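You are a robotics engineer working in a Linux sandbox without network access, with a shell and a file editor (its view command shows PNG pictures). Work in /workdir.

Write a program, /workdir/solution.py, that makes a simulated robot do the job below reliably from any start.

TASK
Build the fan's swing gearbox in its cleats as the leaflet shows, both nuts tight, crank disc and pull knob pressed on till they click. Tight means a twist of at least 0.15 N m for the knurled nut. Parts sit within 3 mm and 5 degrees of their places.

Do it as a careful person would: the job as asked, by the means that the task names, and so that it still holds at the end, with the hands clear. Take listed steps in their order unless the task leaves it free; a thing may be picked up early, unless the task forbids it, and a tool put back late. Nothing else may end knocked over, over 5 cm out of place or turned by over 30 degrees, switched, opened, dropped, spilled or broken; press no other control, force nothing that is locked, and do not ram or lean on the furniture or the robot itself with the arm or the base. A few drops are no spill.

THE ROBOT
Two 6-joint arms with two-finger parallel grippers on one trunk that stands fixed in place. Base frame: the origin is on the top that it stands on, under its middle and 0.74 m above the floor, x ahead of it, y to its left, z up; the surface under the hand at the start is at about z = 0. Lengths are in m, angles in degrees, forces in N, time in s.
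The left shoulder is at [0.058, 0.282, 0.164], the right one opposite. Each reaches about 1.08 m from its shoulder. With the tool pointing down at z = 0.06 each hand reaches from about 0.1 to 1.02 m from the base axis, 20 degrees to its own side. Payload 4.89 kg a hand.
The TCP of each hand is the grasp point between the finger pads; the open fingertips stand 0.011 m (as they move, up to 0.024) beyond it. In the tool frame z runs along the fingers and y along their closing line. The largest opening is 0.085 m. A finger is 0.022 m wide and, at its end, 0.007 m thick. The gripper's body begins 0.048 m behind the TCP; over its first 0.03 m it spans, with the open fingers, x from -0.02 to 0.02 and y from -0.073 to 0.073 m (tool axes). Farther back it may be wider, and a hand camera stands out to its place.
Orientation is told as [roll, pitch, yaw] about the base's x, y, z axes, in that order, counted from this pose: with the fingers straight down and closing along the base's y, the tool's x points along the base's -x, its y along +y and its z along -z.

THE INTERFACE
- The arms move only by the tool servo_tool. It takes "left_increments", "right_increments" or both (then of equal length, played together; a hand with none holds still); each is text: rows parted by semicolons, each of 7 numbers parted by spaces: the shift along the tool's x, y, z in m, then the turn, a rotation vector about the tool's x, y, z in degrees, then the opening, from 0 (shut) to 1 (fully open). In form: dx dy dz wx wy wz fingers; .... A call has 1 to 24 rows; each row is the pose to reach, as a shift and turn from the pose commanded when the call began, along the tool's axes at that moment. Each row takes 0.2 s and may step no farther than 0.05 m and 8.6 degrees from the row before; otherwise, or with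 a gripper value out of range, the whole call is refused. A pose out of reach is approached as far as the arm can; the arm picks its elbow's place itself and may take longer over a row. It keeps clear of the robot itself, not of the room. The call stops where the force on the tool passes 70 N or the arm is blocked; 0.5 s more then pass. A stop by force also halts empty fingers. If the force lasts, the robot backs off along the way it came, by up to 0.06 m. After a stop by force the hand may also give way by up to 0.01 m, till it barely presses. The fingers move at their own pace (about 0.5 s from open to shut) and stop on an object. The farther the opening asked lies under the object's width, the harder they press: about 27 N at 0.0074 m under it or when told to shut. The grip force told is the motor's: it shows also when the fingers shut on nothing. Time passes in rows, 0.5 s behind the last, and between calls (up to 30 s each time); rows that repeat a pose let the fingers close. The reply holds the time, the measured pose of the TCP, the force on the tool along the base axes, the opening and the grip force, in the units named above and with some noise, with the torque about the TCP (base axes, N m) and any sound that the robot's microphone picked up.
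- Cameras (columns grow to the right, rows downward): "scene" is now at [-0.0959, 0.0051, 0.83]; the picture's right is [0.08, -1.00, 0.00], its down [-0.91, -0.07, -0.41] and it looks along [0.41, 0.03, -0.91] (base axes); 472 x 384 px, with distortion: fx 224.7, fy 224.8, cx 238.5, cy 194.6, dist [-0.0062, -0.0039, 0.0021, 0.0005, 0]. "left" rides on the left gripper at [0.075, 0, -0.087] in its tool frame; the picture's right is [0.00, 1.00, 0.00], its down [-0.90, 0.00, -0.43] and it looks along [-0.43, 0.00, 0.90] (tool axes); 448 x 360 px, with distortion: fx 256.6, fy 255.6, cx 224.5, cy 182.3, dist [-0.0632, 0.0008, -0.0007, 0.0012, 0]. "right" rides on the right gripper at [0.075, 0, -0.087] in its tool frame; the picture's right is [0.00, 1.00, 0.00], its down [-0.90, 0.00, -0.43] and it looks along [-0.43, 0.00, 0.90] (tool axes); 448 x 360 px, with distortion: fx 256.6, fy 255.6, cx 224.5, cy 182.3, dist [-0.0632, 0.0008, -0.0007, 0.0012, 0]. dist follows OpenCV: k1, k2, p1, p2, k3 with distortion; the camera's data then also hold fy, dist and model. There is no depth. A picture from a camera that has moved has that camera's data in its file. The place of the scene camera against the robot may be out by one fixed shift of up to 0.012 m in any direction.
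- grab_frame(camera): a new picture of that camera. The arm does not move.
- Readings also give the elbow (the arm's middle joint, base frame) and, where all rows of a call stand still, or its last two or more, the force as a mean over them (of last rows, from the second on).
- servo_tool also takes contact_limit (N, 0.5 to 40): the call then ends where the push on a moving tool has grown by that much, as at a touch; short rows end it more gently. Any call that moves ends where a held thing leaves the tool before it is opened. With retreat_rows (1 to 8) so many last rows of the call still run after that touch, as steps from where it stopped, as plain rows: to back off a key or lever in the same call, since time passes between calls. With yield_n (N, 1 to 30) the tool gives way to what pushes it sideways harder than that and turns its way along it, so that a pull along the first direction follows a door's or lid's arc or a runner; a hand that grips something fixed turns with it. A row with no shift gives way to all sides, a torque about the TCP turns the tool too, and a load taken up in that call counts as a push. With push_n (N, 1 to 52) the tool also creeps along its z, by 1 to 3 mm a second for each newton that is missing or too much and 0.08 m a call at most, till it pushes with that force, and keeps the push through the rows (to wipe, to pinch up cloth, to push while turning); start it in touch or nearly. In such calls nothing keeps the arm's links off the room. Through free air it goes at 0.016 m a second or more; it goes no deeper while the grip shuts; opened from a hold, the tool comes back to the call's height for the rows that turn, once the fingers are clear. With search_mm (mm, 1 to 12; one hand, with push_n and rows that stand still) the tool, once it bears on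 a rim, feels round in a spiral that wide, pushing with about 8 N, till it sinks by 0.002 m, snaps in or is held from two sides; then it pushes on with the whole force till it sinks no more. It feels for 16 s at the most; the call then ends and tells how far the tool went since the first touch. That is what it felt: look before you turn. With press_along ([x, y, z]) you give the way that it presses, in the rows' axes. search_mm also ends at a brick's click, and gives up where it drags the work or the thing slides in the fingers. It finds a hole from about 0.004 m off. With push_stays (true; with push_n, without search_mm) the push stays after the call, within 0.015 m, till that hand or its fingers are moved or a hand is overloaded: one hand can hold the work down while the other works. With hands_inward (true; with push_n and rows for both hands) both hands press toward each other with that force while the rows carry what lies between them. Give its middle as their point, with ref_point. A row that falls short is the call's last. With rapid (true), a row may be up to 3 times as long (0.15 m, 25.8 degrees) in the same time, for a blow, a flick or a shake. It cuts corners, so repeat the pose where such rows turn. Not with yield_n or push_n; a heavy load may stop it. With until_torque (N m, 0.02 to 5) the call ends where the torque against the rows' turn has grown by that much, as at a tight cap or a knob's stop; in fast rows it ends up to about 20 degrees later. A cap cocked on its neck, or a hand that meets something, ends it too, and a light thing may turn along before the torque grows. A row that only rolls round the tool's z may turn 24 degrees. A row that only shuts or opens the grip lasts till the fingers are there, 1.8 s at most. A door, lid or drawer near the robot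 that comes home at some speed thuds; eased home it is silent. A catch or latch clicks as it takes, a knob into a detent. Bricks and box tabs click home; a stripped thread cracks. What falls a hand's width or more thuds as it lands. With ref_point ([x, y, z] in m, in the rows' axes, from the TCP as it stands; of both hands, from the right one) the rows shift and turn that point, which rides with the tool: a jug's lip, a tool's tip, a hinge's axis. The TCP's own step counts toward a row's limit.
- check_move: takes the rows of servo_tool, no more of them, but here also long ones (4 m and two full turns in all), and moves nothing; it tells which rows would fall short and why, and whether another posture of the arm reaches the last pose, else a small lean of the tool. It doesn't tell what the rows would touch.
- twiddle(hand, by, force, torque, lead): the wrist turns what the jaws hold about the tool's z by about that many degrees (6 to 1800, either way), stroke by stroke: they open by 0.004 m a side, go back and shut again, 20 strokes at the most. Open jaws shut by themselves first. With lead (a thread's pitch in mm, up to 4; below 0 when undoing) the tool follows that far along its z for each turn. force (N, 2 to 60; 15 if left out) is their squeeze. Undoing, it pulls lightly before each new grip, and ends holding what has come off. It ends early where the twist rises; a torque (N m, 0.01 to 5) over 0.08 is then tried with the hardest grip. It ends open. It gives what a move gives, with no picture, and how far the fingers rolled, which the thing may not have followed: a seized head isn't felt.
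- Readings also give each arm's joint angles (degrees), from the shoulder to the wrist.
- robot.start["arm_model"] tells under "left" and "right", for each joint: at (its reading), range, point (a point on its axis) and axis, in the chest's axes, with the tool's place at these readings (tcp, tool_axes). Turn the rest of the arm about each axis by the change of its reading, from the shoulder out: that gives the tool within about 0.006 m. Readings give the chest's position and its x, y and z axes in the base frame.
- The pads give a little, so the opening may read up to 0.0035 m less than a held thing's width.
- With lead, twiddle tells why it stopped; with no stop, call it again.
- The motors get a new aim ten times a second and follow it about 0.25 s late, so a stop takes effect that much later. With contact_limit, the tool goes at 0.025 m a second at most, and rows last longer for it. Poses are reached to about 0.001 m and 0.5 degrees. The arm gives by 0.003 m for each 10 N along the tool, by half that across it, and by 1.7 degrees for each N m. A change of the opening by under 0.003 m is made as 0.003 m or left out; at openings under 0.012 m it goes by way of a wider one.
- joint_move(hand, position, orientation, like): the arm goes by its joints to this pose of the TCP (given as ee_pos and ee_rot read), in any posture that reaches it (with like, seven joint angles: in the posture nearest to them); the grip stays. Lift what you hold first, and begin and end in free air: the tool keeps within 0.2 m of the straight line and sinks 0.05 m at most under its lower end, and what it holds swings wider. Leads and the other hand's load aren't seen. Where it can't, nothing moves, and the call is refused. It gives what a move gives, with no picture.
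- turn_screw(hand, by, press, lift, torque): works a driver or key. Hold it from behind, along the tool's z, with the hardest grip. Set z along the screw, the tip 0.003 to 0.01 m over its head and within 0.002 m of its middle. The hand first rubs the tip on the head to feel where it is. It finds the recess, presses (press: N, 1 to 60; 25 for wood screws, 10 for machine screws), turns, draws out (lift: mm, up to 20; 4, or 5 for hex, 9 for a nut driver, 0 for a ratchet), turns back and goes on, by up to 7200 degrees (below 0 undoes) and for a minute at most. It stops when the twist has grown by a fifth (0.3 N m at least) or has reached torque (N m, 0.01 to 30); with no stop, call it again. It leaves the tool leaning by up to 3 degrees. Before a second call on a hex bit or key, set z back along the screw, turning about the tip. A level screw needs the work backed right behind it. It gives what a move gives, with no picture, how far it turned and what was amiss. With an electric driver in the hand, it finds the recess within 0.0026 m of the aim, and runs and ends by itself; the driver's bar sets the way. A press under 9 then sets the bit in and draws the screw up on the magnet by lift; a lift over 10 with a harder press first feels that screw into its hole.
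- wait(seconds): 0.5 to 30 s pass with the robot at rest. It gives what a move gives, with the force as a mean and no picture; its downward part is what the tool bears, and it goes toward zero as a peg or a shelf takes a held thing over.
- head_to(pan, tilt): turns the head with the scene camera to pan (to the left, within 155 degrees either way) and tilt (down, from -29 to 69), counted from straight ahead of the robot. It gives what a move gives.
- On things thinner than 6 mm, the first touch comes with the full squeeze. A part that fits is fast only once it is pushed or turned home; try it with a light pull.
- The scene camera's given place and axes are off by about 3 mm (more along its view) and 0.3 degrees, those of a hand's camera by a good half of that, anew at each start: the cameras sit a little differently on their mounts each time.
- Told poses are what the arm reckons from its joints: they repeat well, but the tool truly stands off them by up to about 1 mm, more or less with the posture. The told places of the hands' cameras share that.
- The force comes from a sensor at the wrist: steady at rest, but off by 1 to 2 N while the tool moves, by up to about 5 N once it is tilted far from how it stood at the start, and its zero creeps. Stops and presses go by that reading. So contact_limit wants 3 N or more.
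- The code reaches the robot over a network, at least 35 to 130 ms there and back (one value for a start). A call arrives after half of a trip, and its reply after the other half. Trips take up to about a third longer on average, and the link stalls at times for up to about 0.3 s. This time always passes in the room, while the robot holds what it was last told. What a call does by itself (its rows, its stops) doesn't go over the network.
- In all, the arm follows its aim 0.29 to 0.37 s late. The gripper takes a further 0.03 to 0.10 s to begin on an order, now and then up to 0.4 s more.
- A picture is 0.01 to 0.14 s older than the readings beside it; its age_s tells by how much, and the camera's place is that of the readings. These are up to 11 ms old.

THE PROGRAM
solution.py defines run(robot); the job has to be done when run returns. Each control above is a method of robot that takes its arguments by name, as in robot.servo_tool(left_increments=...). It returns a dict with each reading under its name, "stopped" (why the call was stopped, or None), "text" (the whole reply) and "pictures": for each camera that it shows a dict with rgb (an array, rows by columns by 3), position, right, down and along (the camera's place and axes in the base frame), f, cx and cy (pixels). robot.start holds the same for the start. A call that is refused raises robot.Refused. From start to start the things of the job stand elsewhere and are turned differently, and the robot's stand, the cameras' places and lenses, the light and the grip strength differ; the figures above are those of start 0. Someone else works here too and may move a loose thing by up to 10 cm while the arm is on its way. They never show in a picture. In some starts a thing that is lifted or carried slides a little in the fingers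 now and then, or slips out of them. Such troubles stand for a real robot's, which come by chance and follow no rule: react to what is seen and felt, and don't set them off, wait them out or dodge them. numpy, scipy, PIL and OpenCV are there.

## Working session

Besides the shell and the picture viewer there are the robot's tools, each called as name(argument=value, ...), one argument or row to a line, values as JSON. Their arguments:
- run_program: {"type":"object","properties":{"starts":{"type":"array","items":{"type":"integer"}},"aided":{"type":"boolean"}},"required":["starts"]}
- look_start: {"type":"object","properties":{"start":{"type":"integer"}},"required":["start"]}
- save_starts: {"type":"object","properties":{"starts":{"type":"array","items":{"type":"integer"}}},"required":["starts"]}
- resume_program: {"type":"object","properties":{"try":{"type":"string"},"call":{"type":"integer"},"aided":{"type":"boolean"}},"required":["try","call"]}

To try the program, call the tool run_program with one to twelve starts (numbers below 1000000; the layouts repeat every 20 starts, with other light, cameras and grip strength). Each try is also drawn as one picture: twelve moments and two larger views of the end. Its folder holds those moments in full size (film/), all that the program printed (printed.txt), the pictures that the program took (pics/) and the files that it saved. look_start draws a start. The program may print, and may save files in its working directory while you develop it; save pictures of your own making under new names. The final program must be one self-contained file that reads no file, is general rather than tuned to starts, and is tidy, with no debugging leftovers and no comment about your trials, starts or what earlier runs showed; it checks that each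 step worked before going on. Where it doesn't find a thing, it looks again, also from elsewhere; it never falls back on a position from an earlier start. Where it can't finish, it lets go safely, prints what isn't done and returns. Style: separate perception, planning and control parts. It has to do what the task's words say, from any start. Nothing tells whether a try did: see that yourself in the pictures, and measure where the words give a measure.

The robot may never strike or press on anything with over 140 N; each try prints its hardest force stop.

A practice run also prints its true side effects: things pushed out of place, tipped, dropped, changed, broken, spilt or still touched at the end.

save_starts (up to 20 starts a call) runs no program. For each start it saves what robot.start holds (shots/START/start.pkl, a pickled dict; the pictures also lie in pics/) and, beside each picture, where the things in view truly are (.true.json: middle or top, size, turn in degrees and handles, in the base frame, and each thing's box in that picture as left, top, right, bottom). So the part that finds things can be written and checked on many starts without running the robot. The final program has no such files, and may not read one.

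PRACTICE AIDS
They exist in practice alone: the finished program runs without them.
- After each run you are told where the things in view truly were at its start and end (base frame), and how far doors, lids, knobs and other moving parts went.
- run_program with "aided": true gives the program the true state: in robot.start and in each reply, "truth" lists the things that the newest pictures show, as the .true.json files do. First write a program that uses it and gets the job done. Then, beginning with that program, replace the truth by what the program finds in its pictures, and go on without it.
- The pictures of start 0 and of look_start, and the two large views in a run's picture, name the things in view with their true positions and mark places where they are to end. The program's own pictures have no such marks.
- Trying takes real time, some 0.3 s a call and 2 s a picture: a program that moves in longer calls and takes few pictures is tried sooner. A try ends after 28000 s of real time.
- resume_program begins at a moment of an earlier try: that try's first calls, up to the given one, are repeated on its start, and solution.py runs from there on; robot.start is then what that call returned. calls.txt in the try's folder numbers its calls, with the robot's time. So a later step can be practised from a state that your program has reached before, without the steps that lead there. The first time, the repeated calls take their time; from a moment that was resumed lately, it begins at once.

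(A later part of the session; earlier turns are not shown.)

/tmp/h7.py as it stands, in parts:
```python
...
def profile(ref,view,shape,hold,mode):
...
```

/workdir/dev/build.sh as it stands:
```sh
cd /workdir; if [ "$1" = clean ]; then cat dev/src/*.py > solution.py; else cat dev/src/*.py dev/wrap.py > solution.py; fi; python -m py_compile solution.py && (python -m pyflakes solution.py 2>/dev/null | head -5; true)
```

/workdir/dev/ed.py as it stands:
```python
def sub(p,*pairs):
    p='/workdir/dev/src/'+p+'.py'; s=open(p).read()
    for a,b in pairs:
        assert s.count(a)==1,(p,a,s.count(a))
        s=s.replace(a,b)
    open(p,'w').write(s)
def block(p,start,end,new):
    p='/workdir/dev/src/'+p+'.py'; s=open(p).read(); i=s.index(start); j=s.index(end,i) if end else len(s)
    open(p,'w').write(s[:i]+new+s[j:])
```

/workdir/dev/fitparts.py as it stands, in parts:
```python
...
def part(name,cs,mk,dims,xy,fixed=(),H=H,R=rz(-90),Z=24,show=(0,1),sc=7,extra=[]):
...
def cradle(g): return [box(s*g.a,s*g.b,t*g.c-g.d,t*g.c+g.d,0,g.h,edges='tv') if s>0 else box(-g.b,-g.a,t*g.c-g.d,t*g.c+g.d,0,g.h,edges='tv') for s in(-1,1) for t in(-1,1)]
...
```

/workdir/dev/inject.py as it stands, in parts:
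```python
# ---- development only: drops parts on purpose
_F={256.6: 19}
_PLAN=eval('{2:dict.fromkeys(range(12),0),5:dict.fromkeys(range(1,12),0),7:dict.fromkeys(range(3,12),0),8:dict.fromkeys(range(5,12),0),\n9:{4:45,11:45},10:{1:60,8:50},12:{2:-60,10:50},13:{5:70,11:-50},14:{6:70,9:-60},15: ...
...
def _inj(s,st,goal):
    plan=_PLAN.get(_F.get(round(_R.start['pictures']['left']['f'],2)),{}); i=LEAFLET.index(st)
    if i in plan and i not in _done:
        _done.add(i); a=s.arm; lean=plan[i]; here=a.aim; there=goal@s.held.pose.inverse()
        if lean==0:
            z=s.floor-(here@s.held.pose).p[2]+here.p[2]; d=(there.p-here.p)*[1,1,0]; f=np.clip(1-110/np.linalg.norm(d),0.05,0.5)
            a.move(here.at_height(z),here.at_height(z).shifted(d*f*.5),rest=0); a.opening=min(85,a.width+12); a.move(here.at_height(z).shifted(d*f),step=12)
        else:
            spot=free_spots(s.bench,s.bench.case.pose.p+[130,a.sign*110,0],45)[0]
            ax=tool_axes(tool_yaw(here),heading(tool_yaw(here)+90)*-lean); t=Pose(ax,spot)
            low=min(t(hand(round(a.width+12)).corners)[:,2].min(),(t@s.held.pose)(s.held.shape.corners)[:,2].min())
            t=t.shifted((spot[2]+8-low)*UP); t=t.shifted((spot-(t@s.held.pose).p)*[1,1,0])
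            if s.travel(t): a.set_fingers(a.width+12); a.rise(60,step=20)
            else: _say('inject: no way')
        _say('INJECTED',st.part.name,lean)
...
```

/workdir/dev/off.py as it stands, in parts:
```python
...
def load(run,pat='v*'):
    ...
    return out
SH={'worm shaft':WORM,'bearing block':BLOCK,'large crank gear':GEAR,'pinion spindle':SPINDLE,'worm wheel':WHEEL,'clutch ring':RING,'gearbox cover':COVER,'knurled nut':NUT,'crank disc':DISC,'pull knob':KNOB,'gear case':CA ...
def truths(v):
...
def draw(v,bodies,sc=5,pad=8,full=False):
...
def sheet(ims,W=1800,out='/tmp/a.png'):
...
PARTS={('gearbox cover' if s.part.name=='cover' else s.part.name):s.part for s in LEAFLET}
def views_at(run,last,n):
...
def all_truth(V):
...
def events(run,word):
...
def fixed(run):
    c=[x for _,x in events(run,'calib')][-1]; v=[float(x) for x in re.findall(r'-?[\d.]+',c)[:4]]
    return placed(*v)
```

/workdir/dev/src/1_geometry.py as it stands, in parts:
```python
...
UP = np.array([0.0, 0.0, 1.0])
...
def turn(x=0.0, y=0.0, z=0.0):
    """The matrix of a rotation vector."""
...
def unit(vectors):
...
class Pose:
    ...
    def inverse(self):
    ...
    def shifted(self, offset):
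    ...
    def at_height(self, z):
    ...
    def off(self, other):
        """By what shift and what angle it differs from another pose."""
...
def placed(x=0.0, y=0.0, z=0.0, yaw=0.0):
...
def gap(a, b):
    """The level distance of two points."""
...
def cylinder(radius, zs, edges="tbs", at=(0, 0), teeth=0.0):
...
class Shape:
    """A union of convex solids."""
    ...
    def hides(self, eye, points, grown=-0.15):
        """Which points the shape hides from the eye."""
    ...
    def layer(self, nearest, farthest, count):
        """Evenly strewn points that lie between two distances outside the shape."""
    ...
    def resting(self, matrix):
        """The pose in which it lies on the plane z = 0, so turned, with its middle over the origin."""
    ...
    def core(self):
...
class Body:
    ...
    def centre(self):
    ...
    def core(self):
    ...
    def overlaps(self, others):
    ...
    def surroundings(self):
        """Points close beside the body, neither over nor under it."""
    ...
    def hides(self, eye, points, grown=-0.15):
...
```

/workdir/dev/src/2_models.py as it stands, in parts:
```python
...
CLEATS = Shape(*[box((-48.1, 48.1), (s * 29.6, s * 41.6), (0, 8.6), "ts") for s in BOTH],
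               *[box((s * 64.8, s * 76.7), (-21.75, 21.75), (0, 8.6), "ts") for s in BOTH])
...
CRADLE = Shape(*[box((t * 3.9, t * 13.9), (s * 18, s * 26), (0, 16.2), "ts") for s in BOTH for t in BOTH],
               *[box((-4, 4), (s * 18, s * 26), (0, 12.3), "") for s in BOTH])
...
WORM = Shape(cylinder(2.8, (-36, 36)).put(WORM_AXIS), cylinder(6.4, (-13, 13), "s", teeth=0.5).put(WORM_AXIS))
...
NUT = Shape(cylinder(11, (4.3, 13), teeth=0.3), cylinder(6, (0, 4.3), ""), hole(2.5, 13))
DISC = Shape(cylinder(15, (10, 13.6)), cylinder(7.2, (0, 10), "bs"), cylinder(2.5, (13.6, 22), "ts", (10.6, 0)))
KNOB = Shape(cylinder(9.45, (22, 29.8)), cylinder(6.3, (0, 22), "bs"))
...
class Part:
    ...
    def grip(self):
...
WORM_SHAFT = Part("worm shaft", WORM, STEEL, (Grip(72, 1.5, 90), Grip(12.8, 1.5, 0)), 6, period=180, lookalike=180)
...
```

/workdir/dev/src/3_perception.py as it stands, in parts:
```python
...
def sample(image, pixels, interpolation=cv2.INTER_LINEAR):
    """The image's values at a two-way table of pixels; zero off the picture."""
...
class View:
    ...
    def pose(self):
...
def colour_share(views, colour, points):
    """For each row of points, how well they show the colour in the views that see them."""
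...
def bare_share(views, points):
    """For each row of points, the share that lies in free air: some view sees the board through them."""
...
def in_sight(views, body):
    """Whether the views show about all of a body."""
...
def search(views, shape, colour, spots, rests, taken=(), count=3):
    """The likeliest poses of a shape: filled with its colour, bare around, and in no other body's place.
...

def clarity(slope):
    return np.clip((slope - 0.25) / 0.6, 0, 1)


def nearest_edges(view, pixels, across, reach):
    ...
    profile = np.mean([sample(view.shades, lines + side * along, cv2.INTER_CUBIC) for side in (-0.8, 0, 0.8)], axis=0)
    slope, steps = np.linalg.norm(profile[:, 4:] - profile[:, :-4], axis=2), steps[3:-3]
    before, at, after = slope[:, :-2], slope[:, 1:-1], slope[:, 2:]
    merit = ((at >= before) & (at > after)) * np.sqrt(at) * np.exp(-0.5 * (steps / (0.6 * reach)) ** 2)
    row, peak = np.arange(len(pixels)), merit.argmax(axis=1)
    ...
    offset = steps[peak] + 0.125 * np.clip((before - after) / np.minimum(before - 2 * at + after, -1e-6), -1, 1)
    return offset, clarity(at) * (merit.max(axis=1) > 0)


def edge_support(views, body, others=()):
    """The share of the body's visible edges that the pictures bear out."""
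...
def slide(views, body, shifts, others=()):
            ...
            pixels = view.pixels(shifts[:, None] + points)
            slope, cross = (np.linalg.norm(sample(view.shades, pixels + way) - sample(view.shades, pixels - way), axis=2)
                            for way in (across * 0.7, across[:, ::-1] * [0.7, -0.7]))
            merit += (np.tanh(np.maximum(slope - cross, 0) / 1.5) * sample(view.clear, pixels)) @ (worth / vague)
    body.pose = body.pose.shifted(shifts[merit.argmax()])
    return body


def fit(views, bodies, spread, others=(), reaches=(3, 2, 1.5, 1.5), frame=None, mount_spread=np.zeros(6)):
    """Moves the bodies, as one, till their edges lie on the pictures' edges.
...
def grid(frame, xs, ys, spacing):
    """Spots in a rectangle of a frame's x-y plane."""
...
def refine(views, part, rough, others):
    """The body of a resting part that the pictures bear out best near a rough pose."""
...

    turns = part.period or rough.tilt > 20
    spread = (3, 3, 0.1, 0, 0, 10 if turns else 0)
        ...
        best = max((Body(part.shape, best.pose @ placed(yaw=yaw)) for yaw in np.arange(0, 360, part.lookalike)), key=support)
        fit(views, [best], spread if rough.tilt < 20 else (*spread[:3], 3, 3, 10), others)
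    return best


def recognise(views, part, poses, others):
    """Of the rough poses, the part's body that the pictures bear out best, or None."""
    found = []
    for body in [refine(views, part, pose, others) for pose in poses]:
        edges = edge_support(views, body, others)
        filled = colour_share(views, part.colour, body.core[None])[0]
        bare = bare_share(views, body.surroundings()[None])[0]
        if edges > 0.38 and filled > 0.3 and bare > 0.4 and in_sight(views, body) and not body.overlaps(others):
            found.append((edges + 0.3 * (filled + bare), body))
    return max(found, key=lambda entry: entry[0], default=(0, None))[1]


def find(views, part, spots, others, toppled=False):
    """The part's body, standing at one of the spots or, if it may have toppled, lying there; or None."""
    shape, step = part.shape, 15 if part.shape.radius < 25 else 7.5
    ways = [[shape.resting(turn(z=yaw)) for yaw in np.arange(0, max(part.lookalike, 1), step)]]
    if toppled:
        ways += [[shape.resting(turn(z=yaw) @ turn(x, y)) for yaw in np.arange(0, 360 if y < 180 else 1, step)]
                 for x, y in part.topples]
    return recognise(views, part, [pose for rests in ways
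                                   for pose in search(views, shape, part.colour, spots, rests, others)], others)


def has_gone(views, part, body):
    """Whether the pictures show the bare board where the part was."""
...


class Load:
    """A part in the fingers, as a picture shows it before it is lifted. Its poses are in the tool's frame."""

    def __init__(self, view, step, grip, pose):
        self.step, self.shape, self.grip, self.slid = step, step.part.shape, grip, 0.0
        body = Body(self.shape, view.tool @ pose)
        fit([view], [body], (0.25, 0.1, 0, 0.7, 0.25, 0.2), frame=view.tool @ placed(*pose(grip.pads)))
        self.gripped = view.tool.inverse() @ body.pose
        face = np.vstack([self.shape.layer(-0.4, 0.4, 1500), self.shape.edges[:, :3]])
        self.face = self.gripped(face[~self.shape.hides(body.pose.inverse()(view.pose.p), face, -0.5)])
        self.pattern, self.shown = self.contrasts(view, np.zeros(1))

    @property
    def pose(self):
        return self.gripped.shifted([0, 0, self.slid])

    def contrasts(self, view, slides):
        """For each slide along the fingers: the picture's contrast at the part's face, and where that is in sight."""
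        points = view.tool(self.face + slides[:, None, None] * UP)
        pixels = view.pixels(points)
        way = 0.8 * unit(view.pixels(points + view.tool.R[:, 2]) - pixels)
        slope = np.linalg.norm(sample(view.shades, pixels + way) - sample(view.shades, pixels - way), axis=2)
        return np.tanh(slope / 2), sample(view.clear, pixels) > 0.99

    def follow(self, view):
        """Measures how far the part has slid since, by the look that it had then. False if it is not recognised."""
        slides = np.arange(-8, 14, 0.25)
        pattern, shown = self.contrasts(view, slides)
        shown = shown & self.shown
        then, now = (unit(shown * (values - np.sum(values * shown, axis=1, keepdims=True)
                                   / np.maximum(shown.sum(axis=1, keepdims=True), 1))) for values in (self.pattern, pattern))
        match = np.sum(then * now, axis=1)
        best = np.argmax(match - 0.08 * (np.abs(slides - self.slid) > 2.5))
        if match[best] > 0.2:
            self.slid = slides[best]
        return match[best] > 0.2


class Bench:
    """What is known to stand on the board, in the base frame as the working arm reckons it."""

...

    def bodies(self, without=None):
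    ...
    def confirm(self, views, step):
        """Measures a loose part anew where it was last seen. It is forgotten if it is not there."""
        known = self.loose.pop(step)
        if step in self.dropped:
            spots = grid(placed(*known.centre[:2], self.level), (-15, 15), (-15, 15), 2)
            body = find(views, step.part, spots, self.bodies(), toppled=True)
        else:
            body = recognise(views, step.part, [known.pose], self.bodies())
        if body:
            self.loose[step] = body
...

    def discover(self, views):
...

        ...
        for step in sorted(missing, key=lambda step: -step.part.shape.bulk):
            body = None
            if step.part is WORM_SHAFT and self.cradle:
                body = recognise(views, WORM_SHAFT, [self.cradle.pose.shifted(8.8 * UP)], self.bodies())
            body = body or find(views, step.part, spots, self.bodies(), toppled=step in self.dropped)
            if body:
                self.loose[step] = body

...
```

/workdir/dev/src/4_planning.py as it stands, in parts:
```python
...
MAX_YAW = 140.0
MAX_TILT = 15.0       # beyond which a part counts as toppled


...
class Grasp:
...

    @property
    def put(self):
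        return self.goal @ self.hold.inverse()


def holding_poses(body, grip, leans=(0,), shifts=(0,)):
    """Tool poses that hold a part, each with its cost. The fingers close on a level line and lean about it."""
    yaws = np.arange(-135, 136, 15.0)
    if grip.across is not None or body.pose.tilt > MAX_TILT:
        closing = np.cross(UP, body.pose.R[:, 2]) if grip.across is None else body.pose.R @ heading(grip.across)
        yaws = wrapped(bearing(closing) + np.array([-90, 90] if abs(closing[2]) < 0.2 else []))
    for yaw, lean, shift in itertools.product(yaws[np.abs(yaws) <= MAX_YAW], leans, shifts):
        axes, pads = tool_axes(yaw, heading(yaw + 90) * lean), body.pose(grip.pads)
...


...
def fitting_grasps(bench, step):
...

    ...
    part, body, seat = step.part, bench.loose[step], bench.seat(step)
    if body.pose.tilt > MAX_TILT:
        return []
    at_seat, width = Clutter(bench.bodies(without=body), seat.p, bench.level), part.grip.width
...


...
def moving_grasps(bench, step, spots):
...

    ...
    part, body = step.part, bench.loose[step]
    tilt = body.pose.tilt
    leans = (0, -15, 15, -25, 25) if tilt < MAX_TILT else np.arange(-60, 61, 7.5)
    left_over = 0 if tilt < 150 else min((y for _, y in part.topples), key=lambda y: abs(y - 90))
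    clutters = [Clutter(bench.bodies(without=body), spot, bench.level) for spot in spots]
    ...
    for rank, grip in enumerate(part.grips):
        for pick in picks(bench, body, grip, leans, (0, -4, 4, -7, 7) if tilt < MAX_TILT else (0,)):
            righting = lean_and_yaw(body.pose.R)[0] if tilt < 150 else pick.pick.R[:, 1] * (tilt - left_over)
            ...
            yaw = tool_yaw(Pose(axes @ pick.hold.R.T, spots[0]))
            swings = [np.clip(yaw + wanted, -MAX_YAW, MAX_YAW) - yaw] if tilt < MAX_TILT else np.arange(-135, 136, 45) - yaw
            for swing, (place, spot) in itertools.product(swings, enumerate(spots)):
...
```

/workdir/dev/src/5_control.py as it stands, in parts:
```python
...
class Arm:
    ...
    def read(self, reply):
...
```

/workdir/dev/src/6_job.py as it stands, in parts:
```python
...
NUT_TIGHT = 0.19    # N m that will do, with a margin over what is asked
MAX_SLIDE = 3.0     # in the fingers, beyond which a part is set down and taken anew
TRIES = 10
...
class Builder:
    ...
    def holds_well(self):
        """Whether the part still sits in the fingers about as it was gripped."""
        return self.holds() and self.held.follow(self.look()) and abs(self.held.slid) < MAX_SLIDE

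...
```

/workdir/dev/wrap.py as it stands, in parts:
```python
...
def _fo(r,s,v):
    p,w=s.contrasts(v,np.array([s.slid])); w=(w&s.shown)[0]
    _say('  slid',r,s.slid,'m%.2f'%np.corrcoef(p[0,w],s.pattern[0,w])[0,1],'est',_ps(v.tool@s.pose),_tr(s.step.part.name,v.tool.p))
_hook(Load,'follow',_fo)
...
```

```bash
cd /workdir; for r in runs/021_start{2,5,7,8,9,10,12,13,14,15}; do echo == $r; awk '/confirm crank disc/{p=1} /built crank disc/{p=0} p' $r/log.txt | cut -c11-150 | grep -v "slid True 0.0"; done | head -100
```

```text
== runs/021_start2
confirm crank disc 3 [ 216.7 -110.1   23.5] yaw -91.4 tilt 0.0 e0.63 c0.72 b1.00 TRUE [217, -110] z24 yaw -90 tilt 0
  load d [0.1 0.  0. ] [-0.1 -0.  -0. ] e0.68 est [ 216.5 -110.    23.6] yaw -91.3 tilt 0.1  TRUE [217, -110] z24 yaw -90 tilt 0
take True crank disc yaw 45 -> 47 lean 0 -> 0 hold [ 0.   0.  30.4] w 29.5 call 585
  descend True foot [17.5  0.2 49.1] F [-0.6 -1.7 -0.3]
  descend True foot [17.6  0.2 49. ] F [-1.  -1.1 -0.7]
  descend True foot [17.7  1.2 49.7] F [-0.6 -1.5 -0.5]
  descend False foot [18.3 -0.8 43.2] F [-0.3 -0.9  1.1]
   >> servo_tool 607 ['heard: snap']
misfit crank disc [ 0.4 -0.3  0. ] 0.7deg e0.65 c0.57 case [-0.7  0.5] 0.5  TRUE [243, -3] z66 yaw -88 tilt 0
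== runs/021_start5
confirm crank disc 3 [ 167.1 -110.    23.9] yaw -91.1 tilt 0.0 e0.70 c0.75 b1.00 TRUE [167, -110] z24 yaw -90 tilt 0
  load d [-0.2  0.  -0. ] [ 0.1 -0.  -0. ] e0.67 est [ 167.3 -110.    23.8] yaw -91.1 tilt 0.1  TRUE [167, -110] z24 yaw -90 tilt 0
take True crank disc yaw -60 -> -59 lean 0 -> 0 hold [ 0.   0.  30.4] w 30.0 call 1352
  slid True 0.25 m0.69 est [ 167.4 -110.2   50.7] yaw -91.1 tilt 0.1  TRUE [167, -110] z51 yaw -90 tilt 0
  descend True foot [17.6  0.5 48.9] F [0.3 0.5 0.8]
  descend True foot [17.4  0.8 48.9] F [0.4 0.6 0.5]
  slid True 0.25 m0.64 est [193.1  -2.   79.6] yaw -90.0 tilt 0.2  TRUE [193, -2] z80 yaw -89 tilt 0
  descend False foot [17.7  0.5 42.8] F [0.2 0.1 3. ]
   >> servo_tool 1372 ['heard: snap']
misfit crank disc [0.  0.4 0. ] 0.2deg e0.70 c0.57 case [-0.5 -0. ] 0.2  TRUE [192, -2] z66 yaw -89 tilt 0
== runs/021_start7
confirm crank disc 3 [ 217.8 -159.7   24.2] yaw -91.8 tilt 0.0 e0.77 c0.83 b1.00 TRUE [217, -160] z24 yaw -90 tilt 0
  load d [-0.3 -0.   0. ] [ 0.3 -0.  -0. ] e0.55 est [ 218.1 -159.6   24.1] yaw -91.8 tilt 0.4  TRUE [217, -160] z23 yaw -90 tilt 4
take True crank disc yaw 45 -> 47 lean 0 -> 0 hold [ 0.   0.  30.4] w 30.0 call 867
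  slid True -0.25 m0.74 est [243.7 -52.8  86.6] yaw -90.2 tilt 0.2  TRUE [243, -54] z86 yaw -88 tilt 3
  descend False foot [17.6 -0.1 43. ] F [-0.5  0.6  2.6]
   >> servo_tool 876 ['heard: snap']
misfit crank disc [ 0.6 -0.3  0.2] 1.7deg e0.71 c0.61 case [-0.2  0.6] -0.0  TRUE [243, -54] z66 yaw -89 tilt 0
== runs/021_start8
confirm crank disc 3 [ 217.  -159.9   23.7] yaw -91.9 tilt 0.0 e0.59 c0.75 b1.00 TRUE [217, -160] z24 yaw -90 tilt 0
  load d [0.1 0.  0. ] [ 0. -0.  0.] e0.60 est [ 217.  -160.    23.8] yaw -91.9 tilt 0.1  TRUE [217, -160] z24 yaw -90 tilt 1
take True crank disc yaw 45 -> 48 lean 0 -> 0 hold [ 0.   0.  30.4] w 29.5 call 866
  slid True -0.25 m0.54 est [242.9 -52.4  86.2] yaw -89.3 tilt 0.2  TRUE [243, -52] z86 yaw -87 tilt 1
  descend False foot [18.2 -0.5 42.9] F [ 0.6 -0.1  3.1]
   >> servo_tool 876 ['heard: snap']
misfit crank disc [ 0.5 -0.   0. ] 2.5deg e0.44 c0.76 case [-0.8 -0.3] 0.6  TRUE [242, -53] z66 yaw -87 tilt 0
== runs/021_start9
confirm crank disc 3 [ 218.  -159.7   24.4] yaw -92.4 tilt 0.0 e0.79 c0.79 b1.00 TRUE [217, -160] z24 yaw -90 tilt 0
  load d [-0.5 -0.  -0. ] [0.4 0.1 0. ] e0.55 est [ 218.7 -159.6   24.3] yaw -92.9 tilt 0.4  TRUE [217, -160] z23 yaw -90 tilt 5
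take True crank disc yaw 45 -> 47 lean 0 -> 0 hold [ 0.   0.  30.4] w 29.9 call 841
  descend False foot [17.7 -0.4 42.9] F [-1.2  0.   1.9]
   >> servo_tool 849 ['heard: snap']
misfit crank disc [ 0.1 -0.7  0. ] 0.9deg e0.70 c0.54 case [-0.1  0.6] -0.6  TRUE [242, -53] z66 yaw -88 tilt 0
== runs/021_start10
confirm crank disc 3 [ 217.6 -159.7   24.1] yaw -92.0 tilt 0.0 e0.80 c0.80 b1.00 TRUE [217, -160] z24 yaw -90 tilt 0
  load d [0.1 0.1 0. ] [-0. -0. -0.] e0.74 est [ 217.8 -160.    24.1] yaw -91.9 tilt 0.1  TRUE [217, -160] z24 yaw -90 tilt 1
take True crank disc yaw 45 -> 48 lean 0 -> 0 hold [ 0.   0.  30.4] w 29.6 call 906
  descend True foot [17.   0.6 48.8] F [-1.3 -0.5  1. ]
  descend False foot [17.9  0.4 43.2] F [-0.3  0.3  3.5]
   >> servo_tool 920 ['heard: snap']
misfit crank disc [-0.2 -0.8  0.2] 0.8deg e0.75 c0.71 case [-0.4  0.1] 0.7  TRUE [242, -52] z66 yaw -87 tilt 0
== runs/021_start12
confirm crank disc 3 [ 216.5 -160.3   23.4] yaw -91.7 tilt 0.0 e0.75 c0.75 b1.00 TRUE [217, -160] z24 yaw -90 tilt 0
  load d [-0.4  0.  -0. ] [0.5 0.  0. ] e0.52 est [ 217.2 -160.5   23.3] yaw -91.7 tilt 0.5  TRUE [217, -160] z23 yaw -90 tilt 6
take True crank disc yaw 45 -> 47 lean 0 -> 0 hold [ 0.   0.  30.4] w 30.0 call 867
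  slid True -0.25 m0.54 est [ 216.5 -160.8   50.5] yaw -91.7 tilt 0.4  TRUE [217, -161] z50 yaw -90 tilt 6
  descend False foot [18.1  0.5 42.9] F [-0.8  0.6  0.9]
   >> servo_tool 876 ['heard: snap']
misfit crank disc [ 0.  -0.2  0. ] 0.5deg e0.63 c0.60 case [-0.9  0.2] 0.5  TRUE [242, -52] z66 yaw -88 tilt 0
== runs/021_start13
confirm crank disc 3 [ 217.  -159.8   23.6] yaw -91.8 tilt 0.0 e0.68 c0.72 b1.00 TRUE [217, -160] z24 yaw -90 tilt 0
  load d [ 0.1  0.  -0. ] [-0.5 -0.  -0. ] e0.57 est [ 216.8 -159.6   23.6] yaw -91.7 tilt 0.6  TRUE [217, -160] z23 yaw -90 tilt 4
take True crank disc yaw 45 -> 47 lean 0 -> 0 hold [ 0.   0.  30.4] w 30.1 call 969
  slid True -0.25 m0.51 est [ 216.5 -159.8   50.5] yaw -91.7 tilt 0.6  TRUE [216, -160] z50 yaw -90 tilt 4
  descend False foot [18.   0.3 42.9] F [0.7 0.4 2.9]
   >> servo_tool 978 ['heard: snap']
misfit crank disc [ 0.1 -0.6  0. ] 2.6deg e0.61 c0.66 case [-0.2  0.7] 0.5  TRUE [242, -53] z66 yaw -88 tilt 0
== runs/021_start14
confirm crank disc 3 [ 217.4 -159.8   24.6] yaw -92.0 tilt 0.0 e0.69 c0.80 b1.00 TRUE [217, -160] z24 yaw -90 tilt 0
  load d [-0.2 -0.1 -0. ] [ 0.6 -0.1  0. ] e0.65 est [ 217.5 -159.6   24.5] yaw -92.0 tilt 0.7  TRUE [217, -160] z24 yaw -90 tilt 2
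take True crank disc yaw 45 -> 48 lean 0 -> 0 hold [ 0.   0.  30.4] w 30.0 call 854
  slid True -0.25 m0.68 est [ 217.1 -159.7   51.7] yaw -92.0 tilt 0.7  TRUE [217, -160] z50 yaw -90 tilt 2
  descend False foot [18.1 -0.1 43.1] F [-0.8 -0.8  3.7]
   >> servo_tool 865 ['heard: snap']
misfit crank disc [ 0.4 -0.5  0. ] 1.9deg e0.63 c0.73 case [-0.5  0.6] 0.3  TRUE [242, -53] z66 yaw -88 tilt 0
== runs/021_start15
confirm crank disc 3 [ 216.9 -159.9   23.9] yaw -91.7 tilt 0.0 e0.75 c0.77 b1.00 TRUE [217, -160] z24 yaw -90 tilt 0
  load d [ 0.  0. -0.] [-0.4 -0.  -0. ] e0.72 est [ 217.2 -160.2   23.9] yaw -91.6 tilt 0.5  TRUE [217, -160] z24 yaw -90 tilt 1
take True crank disc yaw 45 -> 47 lean 0 -> 0 hold [ 0.   0.  30.4] w 29.7 call 853
  slid True -0.25 m0.65 est [ 216.7 -160.7   51.1] yaw -91.7 tilt 0.5  TRUE [217, -161] z51 yaw -90 tilt 1
  slid True -0.25 m0.52 est [241.3 -53.   86.3] yaw -90.2 tilt 0.3  TRUE [242, -53] z86 yaw -89 tilt 1
  descend False foot [18.2  0.1 43. ] F [-0.1 -0.1  2. ]
   >> servo_tool 862 ['heard: snap']
misfit crank disc [0.1 0.2 0. ] 1.5deg e0.63 c0.63 case [-0.5 -0.2] 0.1  TRUE [242, -53] z66 yaw -89 tilt 0
```

```bash
cd /workdir; cat > /tmp/d1.py <<'E'
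exec(open('/workdir/dev/off.py').read())
data=[]
for run in sorted(glob.glob('runs/021_*'))+sorted(glob.glob('runs/020_*'))[:5]:
    for k,t in events(run,'confirm crank disc'):
        V=views_at(run,k,int(t.split()[0])); p=[float(x) for x in re.findall(r'-?[\d.]+',t)[1:5]]
        data.append((V,placed(*p))); break
print(len(data))
for top,r,x,z0 in ((22,2.5,10.6,13.6),(21.5,2.5,10.6,13.6),(22.5,2.5,10.6,13.6),(23,2.5,10.6,13.6),(22,2.3,10.6,13.6),(22,2.7,10.6,13.6),(22,2.5,10.2,13.6),(22,2.5,11,13.6),(22,2.5,10.6,14),(22.5,2.5,10.6,14)):
    S=Shape(cylinder(15,(10,z0)),cylinder(7.2,(0,10),'bs'),cylinder(r,(z0,top),'ts',(x,0)))
    o=[]
    for V,p in data:
        b=Body(S,p); fit(V,[b],(3,3,.1,0,0,10)); o.append((b.pose.yaw+90,edge_support(V,b),*(b.pose.p-p.p)[:2]))
    o=np.array(o); print(top,r,x,z0,o.mean(0),o.std(0))
ims=[draw(v,[Body(DISC,p)],8) for V,p in data[:2] for v in V]; sheet(ims)
E
python /tmp/d1.py
```

```text
15
22 2.5 10.6 13.6 [-1.68  0.71  0.01  0.01] [0.6  0.07 0.04 0.03]
21.5 2.5 10.6 13.6 [-0.7   0.71  0.01  0.01] [0.52 0.07 0.04 0.03]
22.5 2.5 10.6 13.6 [-2.63  0.7   0.01  0.01] [0.54 0.08 0.04 0.03]
23 2.5 10.6 13.6 [-3.18  0.69  0.01  0.  ] [0.88 0.07 0.04 0.03]
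22 2.3 10.6 13.6 [-1.08  0.69  0.01  0.01] [1.01 0.07 0.04 0.04]
22 2.7 10.6 13.6 [-1.73  0.71  0.01  0.  ] [0.39 0.07 0.03 0.03]
22 2.5 10.2 13.6 [-1.85  0.7   0.02 -0.05] [0.48 0.07 0.04 0.03]
22 2.5 11 13.6 [-1.39  0.69  0.    0.06] [0.64 0.07 0.03 0.04]
22 2.5 10.6 14 [-1.33  0.69 -0.04  0.01] [0.73 0.08 0.05 0.03]
22.5 2.5 10.6 14 [-2.23  0.68 -0.04  0.  ] [0.69 0.08 0.06 0.03]
```

View /tmp/a.png

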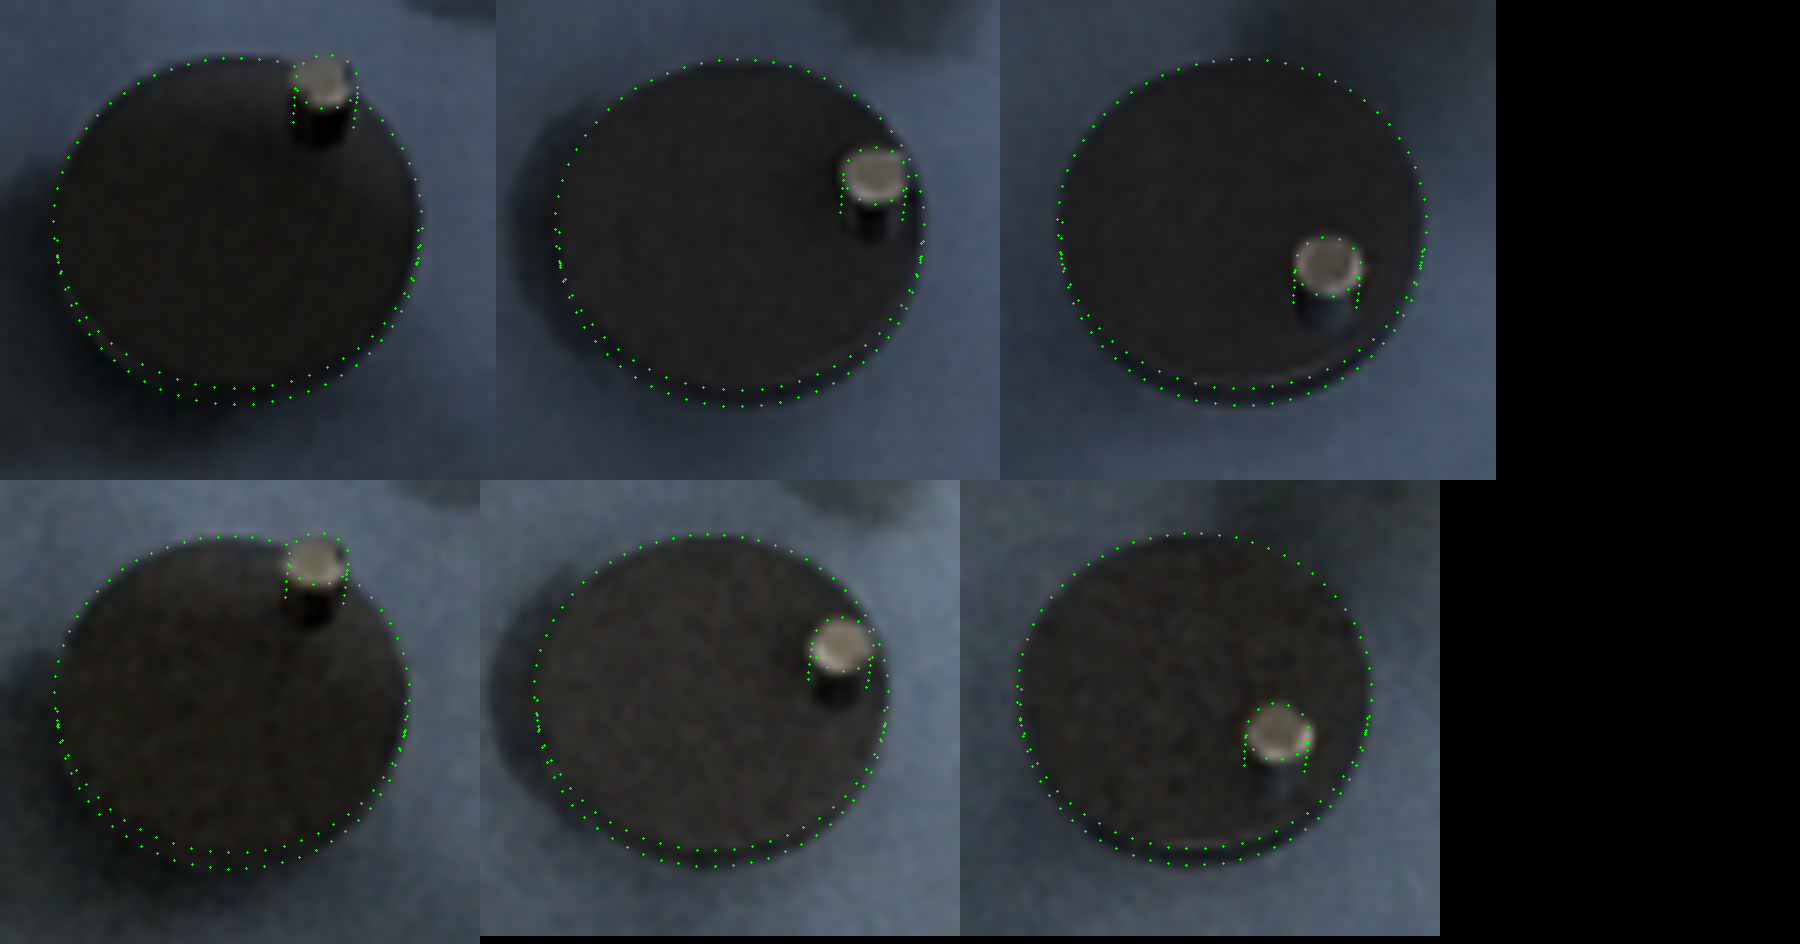

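```bash
cd /workdir; cp -r dev/src dev/src_v3; cat > /tmp/e1.py <<'E'
exec(open('/workdir/dev/ed.py').read())
sub('2_models',('cylinder(2.5, (13.6, 22), "ts", (10.6, 0)))','cylinder(2.6, (13.6, 21.2), "ts", (10.6, 0)))'))
sub('1_geometry',('''    @property
    def tilt(self):
        return np.degrees(np.arccos(np.clip(self.R[2, 2], -1, 1)))
''','''    @property
    def tilt(self):
        return np.degrees(np.arccos(np.clip(self.R[2, 2], -1, 1)))

    @property
    def upright(self):
        return self.tilt < 15
'''))
sub('4_planning',('MAX_TILT = 15.0       # beyond which a part counts as toppled\n',''),
 ('body.pose.tilt > MAX_TILT:\n        closing','not body.pose.upright:\n        closing'),
 ('    if body.pose.tilt > MAX_TILT:\n        return []','    if not body.pose.upright:\n        return []'),
 ('''    tilt = body.pose.tilt
    leans = (0, -15, 15, -25, 25) if tilt < MAX_TILT else np.arange(-60, 61, 7.5)
''','''    tilt, upright = body.pose.tilt, body.pose.upright
    leans, shifts = ((0, -15, 15, -25, 25), (0, -4, 4, -7, 7)) if upright else (np.arange(-60, 61, 7.5), (0,))
'''),
 ('leans, (0, -4, 4, -7, 7) if tilt < MAX_TILT else (0,)):','leans, shifts):'),
 ('- yaw] if tilt < MAX_TILT else np.arange','- yaw] if upright else np.arange'))
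sub('3_perception',('turns = part.period or rough.tilt > 20','turns = part.period or not rough.upright'),
 ('spread if rough.tilt < 20 else','spread if rough.upright else'))
block('3_perception','def recognise(','def has_gone(','''def recognise(views, part, poses, others):
    """Of the rough poses, the part's body that the pictures bear out best, or None. In doubt it stands upright."""
    found = []
    for body in [refine(views, part, pose, others) for pose in poses]:
        edges = edge_support(views, body, others)
        filled = colour_share(views, part.colour, body.core[None])[0]
        bare = bare_share(views, body.surroundings()[None])[0]
        if edges > 0.38 and filled > 0.3 and bare > 0.4 and in_sight(views, body) and not body.overlaps(others):
            found.append((edges + 0.3 * (filled + bare) + 0.15 * body.pose.upright, body))
    return max(found, key=lambda entry: entry[0], default=(0, None))[1]


def find(views, part, spots, others, toppled=False, guesses=()):
    """The part's body: near a guess, standing at one of the spots or, if it may have toppled, lying there; or None."""
    shape, step = part.shape, 15 if part.shape.radius < 25 else 7.5
    ways = [[shape.resting(turn(z=yaw)) for yaw in np.arange(0, max(part.lookalike, 1), step)]]
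    if toppled:
        ways += [[shape.resting(turn(z=yaw) @ turn(x, y)) for yaw in np.arange(0, 360 if y < 180 else 1, step)]
                 for x, y in part.topples]
    poses = [pose for rests in ways for pose in search(views, shape, part.colour, spots, rests, others)]
    return recognise(views, part, [*guesses, *poses], others)


''')
block('3_perception','class Load:','class Bench:','''class Load:
    """A part in the fingers, as a picture shows it before it is lifted. Its poses are in the tool's frame.

    One camera cannot tell a slide along the fingers from one across them. What looks like a slide toward the tips is
    taken as such, since the part's weight draws it there; the opposite is taken as a slide mainly across.
    """
    SLIDES = np.vstack([np.outer(np.arange(7, 0, -0.2), (-1, 0, -0.4)), np.outer(np.arange(0, 14, 0.25), (0, 0, 1))])

    def __init__(self, view, step, grip, pose):
        self.step, self.shape, self.grip, self.slid = step, step.part.shape, grip, np.zeros(3)
        body = Body(self.shape, view.tool @ pose)
        fit([view], [body], (0.25, 0.1, 0, 0.7, 0.25, 0.2), frame=view.tool @ placed(*pose(grip.pads)))
        self.gripped = view.tool.inverse() @ body.pose
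        face = np.vstack([self.shape.layer(-0.4, 0.4, 1500), self.shape.edges[:, :3]])
        self.face = self.gripped(face[~self.shape.hides(body.pose.inverse()(view.pose.p), face, -0.5)])
        self.pattern, self.shown = self.contrasts(view, self.slid[None])

    @property
    def pose(self):
        return self.gripped.shifted(self.slid)

    def contrasts(self, view, slides):
        """For each slide in the fingers: the picture's contrast at the part's face, and where that is in sight."""
        points = view.tool(self.face + slides[:, None])
        pixels = view.pixels(points)
        way = 0.8 * unit(view.pixels(points + view.tool.R[:, 2]) - pixels)
        return np.tanh(slope(view, pixels, way) / 2), sample(view.clear, pixels) > 0.99

    def follow(self, view):
        """Measures how far the part has slid since, by the look that it had then. False if it is not recognised."""
        pattern, shown = self.contrasts(view, self.SLIDES)
        shown = shown & self.shown
        count = np.maximum(shown.sum(axis=1, keepdims=True), 1)
        then, now = (unit(shown * (values - np.sum(values * shown, axis=1, keepdims=True) / count))
                     for values in (self.pattern, pattern))
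        match = np.sum(then * now, axis=1)
        best = np.argmax(match - 0.08 * (np.linalg.norm(self.SLIDES - self.slid, axis=1) > 2.5))
        if match[best] > 0.2:
            self.slid = self.SLIDES[best]
        return match[best] > 0.2


''')
sub('3_perception',('''def clarity(slope):
    return np.clip((slope - 0.25) / 0.6, 0, 1)
''','''def slope(view, pixels, way):
    """How much the picture changes between the two sides of each pixel."""
    return np.linalg.norm(sample(view.shades, pixels + way) - sample(view.shades, pixels - way), axis=2)
'''),
('''    slope, steps = np.linalg.norm(profile[:, 4:] - profile[:, :-4], axis=2), steps[3:-3]
    before, at, after = slope[:, :-2], slope[:, 1:-1], slope[:, 2:]
''','''    change, steps = np.linalg.norm(profile[:, 4:] - profile[:, :-4], axis=2), steps[3:-3]
    before, at, after = change[:, :-2], change[:, 1:-1], change[:, 2:]
'''),
('return offset, clarity(at) * (merit','return offset, np.clip((at - 0.25) / 0.6, 0, 1) * (merit'),
('''            slope, cross = (np.linalg.norm(sample(view.shades, pixels + way) - sample(view.shades, pixels - way), axis=2)
                            for way in (across * 0.7, across[:, ::-1] * [0.7, -0.7]))
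            merit += (np.tanh(np.maximum(slope - cross, 0) / 1.5) * sample(view.clear, pixels)) @ (worth / vague)
''','''            edge = slope(view, pixels, across * 0.7) - slope(view, pixels, across[:, ::-1] * [0.7, -0.7])
            merit += (np.tanh(np.maximum(edge, 0) / 1.5) * sample(view.clear, pixels)) @ (worth / vague)
'''),
('''        """Measures a loose part anew where it was last seen. It is forgotten if it is not there."""
        known = self.loose.pop(step)
        if step in self.dropped:
            spots = grid(placed(*known.centre[:2], self.level), (-15, 15), (-15, 15), 2)
            body = find(views, step.part, spots, self.bodies(), toppled=True)
        else:
            body = recognise(views, step.part, [known.pose], self.bodies())
''','''        """Measures a loose part anew about where it was last seen. It is forgotten if it is not there."""
        known = self.loose.pop(step)
        spots = grid(placed(*known.centre[:2], self.level), (-24, 24), (-24, 24), 2)
        body = find(views, step.part, spots, self.bodies(), step in self.dropped, [known.pose])
'''),
('''            body = None
            if step.part is WORM_SHAFT and self.cradle:
                body = recognise(views, WORM_SHAFT, [self.cradle.pose.shifted(8.8 * UP)], self.bodies())
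            body = body or find(views, step.part, spots, self.bodies(), toppled=step in self.dropped)
''','''            guesses = [self.cradle.pose.shifted(8.8 * UP)] if step.part is WORM_SHAFT and self.cradle else []
            body = find(views, step.part, spots, self.bodies(), step in self.dropped, guesses)
'''))
sub('6_job',('MAX_SLIDE = 3.0 ','MAX_SLIDE = 2.2 '),('abs(self.held.slid) < MAX_SLIDE','np.linalg.norm(self.held.slid) < MAX_SLIDE'))
E
python /tmp/e1.py; sed -i "s/s.contrasts(v,np.array(\[s.slid\]))/s.contrasts(v,s.slid[None])/; s/_say('  slid',r,s.slid,/_say('  slid',r,'%.2f'%(np.linalg.norm(s.slid)*np.sign(s.slid[2])),/" dev/wrap.py; sh dev/build.sh
cat > /tmp/c1.py <<'E'
# replays all confirms offline with truth as the other bodies
exec(open('/workdir/dev/off.py').read())
import time
runs=sys.argv[1:]
for run in runs:
    fx=fixed(run); out=[]
    for k,t in events(run,'confirm'):
        m=re.match(r'(\D+) (\d) (.*)',t); name=m.group(1); name='gearbox cover' if name=='cover' else name
        V=views_at(run,k,int(m.group(2))); T=all_truth(V)
        aim=V[1].tool([0,0,55]); c=[b for n,b in T if n==name and gap(b.pose.p,aim)<40]
        if not c: continue
        tb=min(c,key=lambda b:gap(b.pose.p,aim)); part=PARTS[name]
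        others=[Body(CLEATS,fx)]+[b for n,b in T if b is not tb]
        incr=name=='worm shaft' and tb.pose.p[2]>30
        if incr: others.append(Body(CRADLE,tb.pose.at_height(fx.p[2])))
        if name=='worm shaft': tb=Body(WORM,placed(*tb.pose.p[:2],fx.p[2]+8.8*incr,90))
        known=tb.pose.at_height(fx.p[2]+8.8*incr).shifted([1,-1,0] if incr else [7,9,0])
        t0=time.time()
        spots=grid(placed(*known.p[:2],fx.p[2]),(-24,24),(-24,24),2)
        b=find(V,part,spots,others,True,[known])
        err=None if b is None else (round(gap(b.pose.p,tb.pose.p),1),round(b.pose.tilt),round(b.pose.p[2]-known.p[2],1))
        if b is None or err[0]>1.5 or err[1]>5 or abs(err[2])>1: print(run,k,name,err,b and '%.2f'%edge_support(V,b,others))
        out.append(time.time()-t0)
    print(run,len(out),'%.1f s'%np.mean(out),flush=True)
E
(python /tmp/c1.py runs/021_start{1,17,2,5} > /tmp/o1 &  python /tmp/c1.py runs/021_start{7,8,9,13} > /tmp/o2; wait; cat /tmp/o1 /tmp/o2)
```

```text
runs/021_start1 11 1.6 s
runs/021_start17 6 1.7 s
runs/021_start2 12 1.8 s
runs/021_start5 14 1.6 s
runs/021_start7 13 1.9 s
runs/021_start8 13 1.9 s
runs/021_start9 13 1.7 s
runs/021_start13 15 1.8 s
```

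```bash
cd /workdir; cat > /tmp/k.py <<'E'
import pickle,glob
for r in sorted(glob.glob('runs/02[01]_*'),key=lambda r:int(r.split('start')[1])):
    s=pickle.load(open(r+'/start.pkl','rb')); print(r,s['left_ee_pos'],s['right_ee_pos'],s['pictures']['left']['f'],s['pictures']['left']['rgb'].shape,round(float(s['pictures']['scene']['rgb'].mean()),2))
E
python /tmp/k.py
```

```text
runs/020_start1 [0.4111, 0.522, 0.3644] [0.4746, -0.0044, 0.275] 256.6 (360, 448, 3) 98.2
runs/021_start1 [0.4111, 0.522, 0.3644] [0.4746, -0.0044, 0.275] 256.6 (360, 448, 3) 98.2
runs/021_start2 [0.576, 0.4037, 0.3529] [0.4732, -0.0371, 0.2941] 256.6 (360, 448, 3) 76.95
runs/020_start3 [0.5067, 0.4578, 0.3492] [0.5579, -0.0586, 0.3443] 256.6 (360, 448, 3) 117.64
runs/020_start4 [0.591, 0.2771, 0.286] [0.5964, -0.1578, 0.2723] 256.6 (360, 448, 3) 126.89
runs/021_start5 [0.5834, 0.404, 0.2966] [0.5509, -0.1061, 0.2919] 256.6 (360, 448, 3) 116.27
runs/020_start6 [0.5074, 0.2395, 0.3245] [0.5386, -0.1576, 0.3236] 256.6 (360, 448, 3) 121.75
runs/021_start7 [0.6653, 0.3657, 0.2883] [0.5432, -0.142, 0.3578] 256.6 (360, 448, 3) 136.0
runs/021_start8 [0.5334, 0.2914, 0.3426] [0.5417, -0.1469, 0.2962] 256.6 (360, 448, 3) 85.57
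runs/021_start9 [0.659, 0.38, 0.2966] [0.5413, -0.1494, 0.3199] 256.6 (360, 448, 3) 116.48
runs/021_start10 [0.6244, 0.2822, 0.2952] [0.5434, -0.1418, 0.3472] 256.6 (360, 448, 3) 115.11
runs/020_start11 [0.5303, 0.3028, 0.2798] [0.509, -0.2372, 0.3042] 256.6 (360, 448, 3) 132.02
runs/021_start12 [0.5025, 0.2501, 0.3508] [0.5076, -0.2384, 0.3304] 256.6 (360, 448, 3) 115.4
runs/021_start13 [0.5612, 0.2671, 0.3622] [0.5405, -0.1505, 0.3185] 256.6 (360, 448, 3) 127.67
runs/020_start13 [0.5612, 0.2671, 0.3622] [0.5405, -0.1505, 0.3185] 256.6 (360, 448, 3) 127.67
runs/021_start14 [0.5652, 0.3287, 0.3321] [0.5579, -0.2452, 0.3505] 256.6 (360, 448, 3) 137.58
runs/020_start14 [0.5652, 0.3287, 0.3321] [0.5579, -0.2452, 0.3505] 256.6 (360, 448, 3) 137.58
runs/020_start15 [0.5279, 0.3254, 0.3512] [0.5109, -0.2319, 0.3321] 256.6 (360, 448, 3) 104.21
runs/021_start15 [0.5279, 0.3254, 0.3512] [0.5109, -0.2319, 0.3321] 256.6 (360, 448, 3) 104.21
runs/020_start16 [0.5101, 0.2333, 0.3385] [0.5212, -0.2079, 0.3445] 256.6 (360, 448, 3) 118.04
runs/020_start17 [0.4992, 0.2568, 0.3514] [0.5887, -0.2764, 0.3347] 256.6 (360, 448, 3) 104.8
runs/021_start17 [0.4992, 0.2568, 0.3514] [0.5887, -0.2764, 0.3347] 256.6 (360, 448, 3) 104.8
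runs/020_start18 [0.6004, 0.2983, 0.3093] [0.5154, -0.2217, 0.3398] 256.6 (360, 448, 3) 114.71
runs/020_start19 [0.5123, 0.2292, 0.2763] [0.5404, -0.151, 0.289] 256.6 (360, 448, 3) 119.21
```

```bash
cd /workdir; python - <<'E'
import pickle,glob
F={}
for r in glob.glob('runs/02[01]_*'):
    s=pickle.load(open(r+'/start.pkl','rb')); F[tuple(round(x,3) for x in s['left_ee_pos'][:2])]=int(r.split('start')[1])
t=open('dev/inject.py').read()
t=t.replace('_F={256.6: 19}','_F='+repr(F)).replace("round(_R.start['pictures']['left']['f'],2)","tuple(round(float(x),3) for x in _R.start['left_ee_pos'][:2])")
open('dev/inject.py','w').write(t); print(len(F))
E
sh dev/build.sh && cat dev/inject.py >> solution.py; python -m py_compile solution.py
```

```text
19
```

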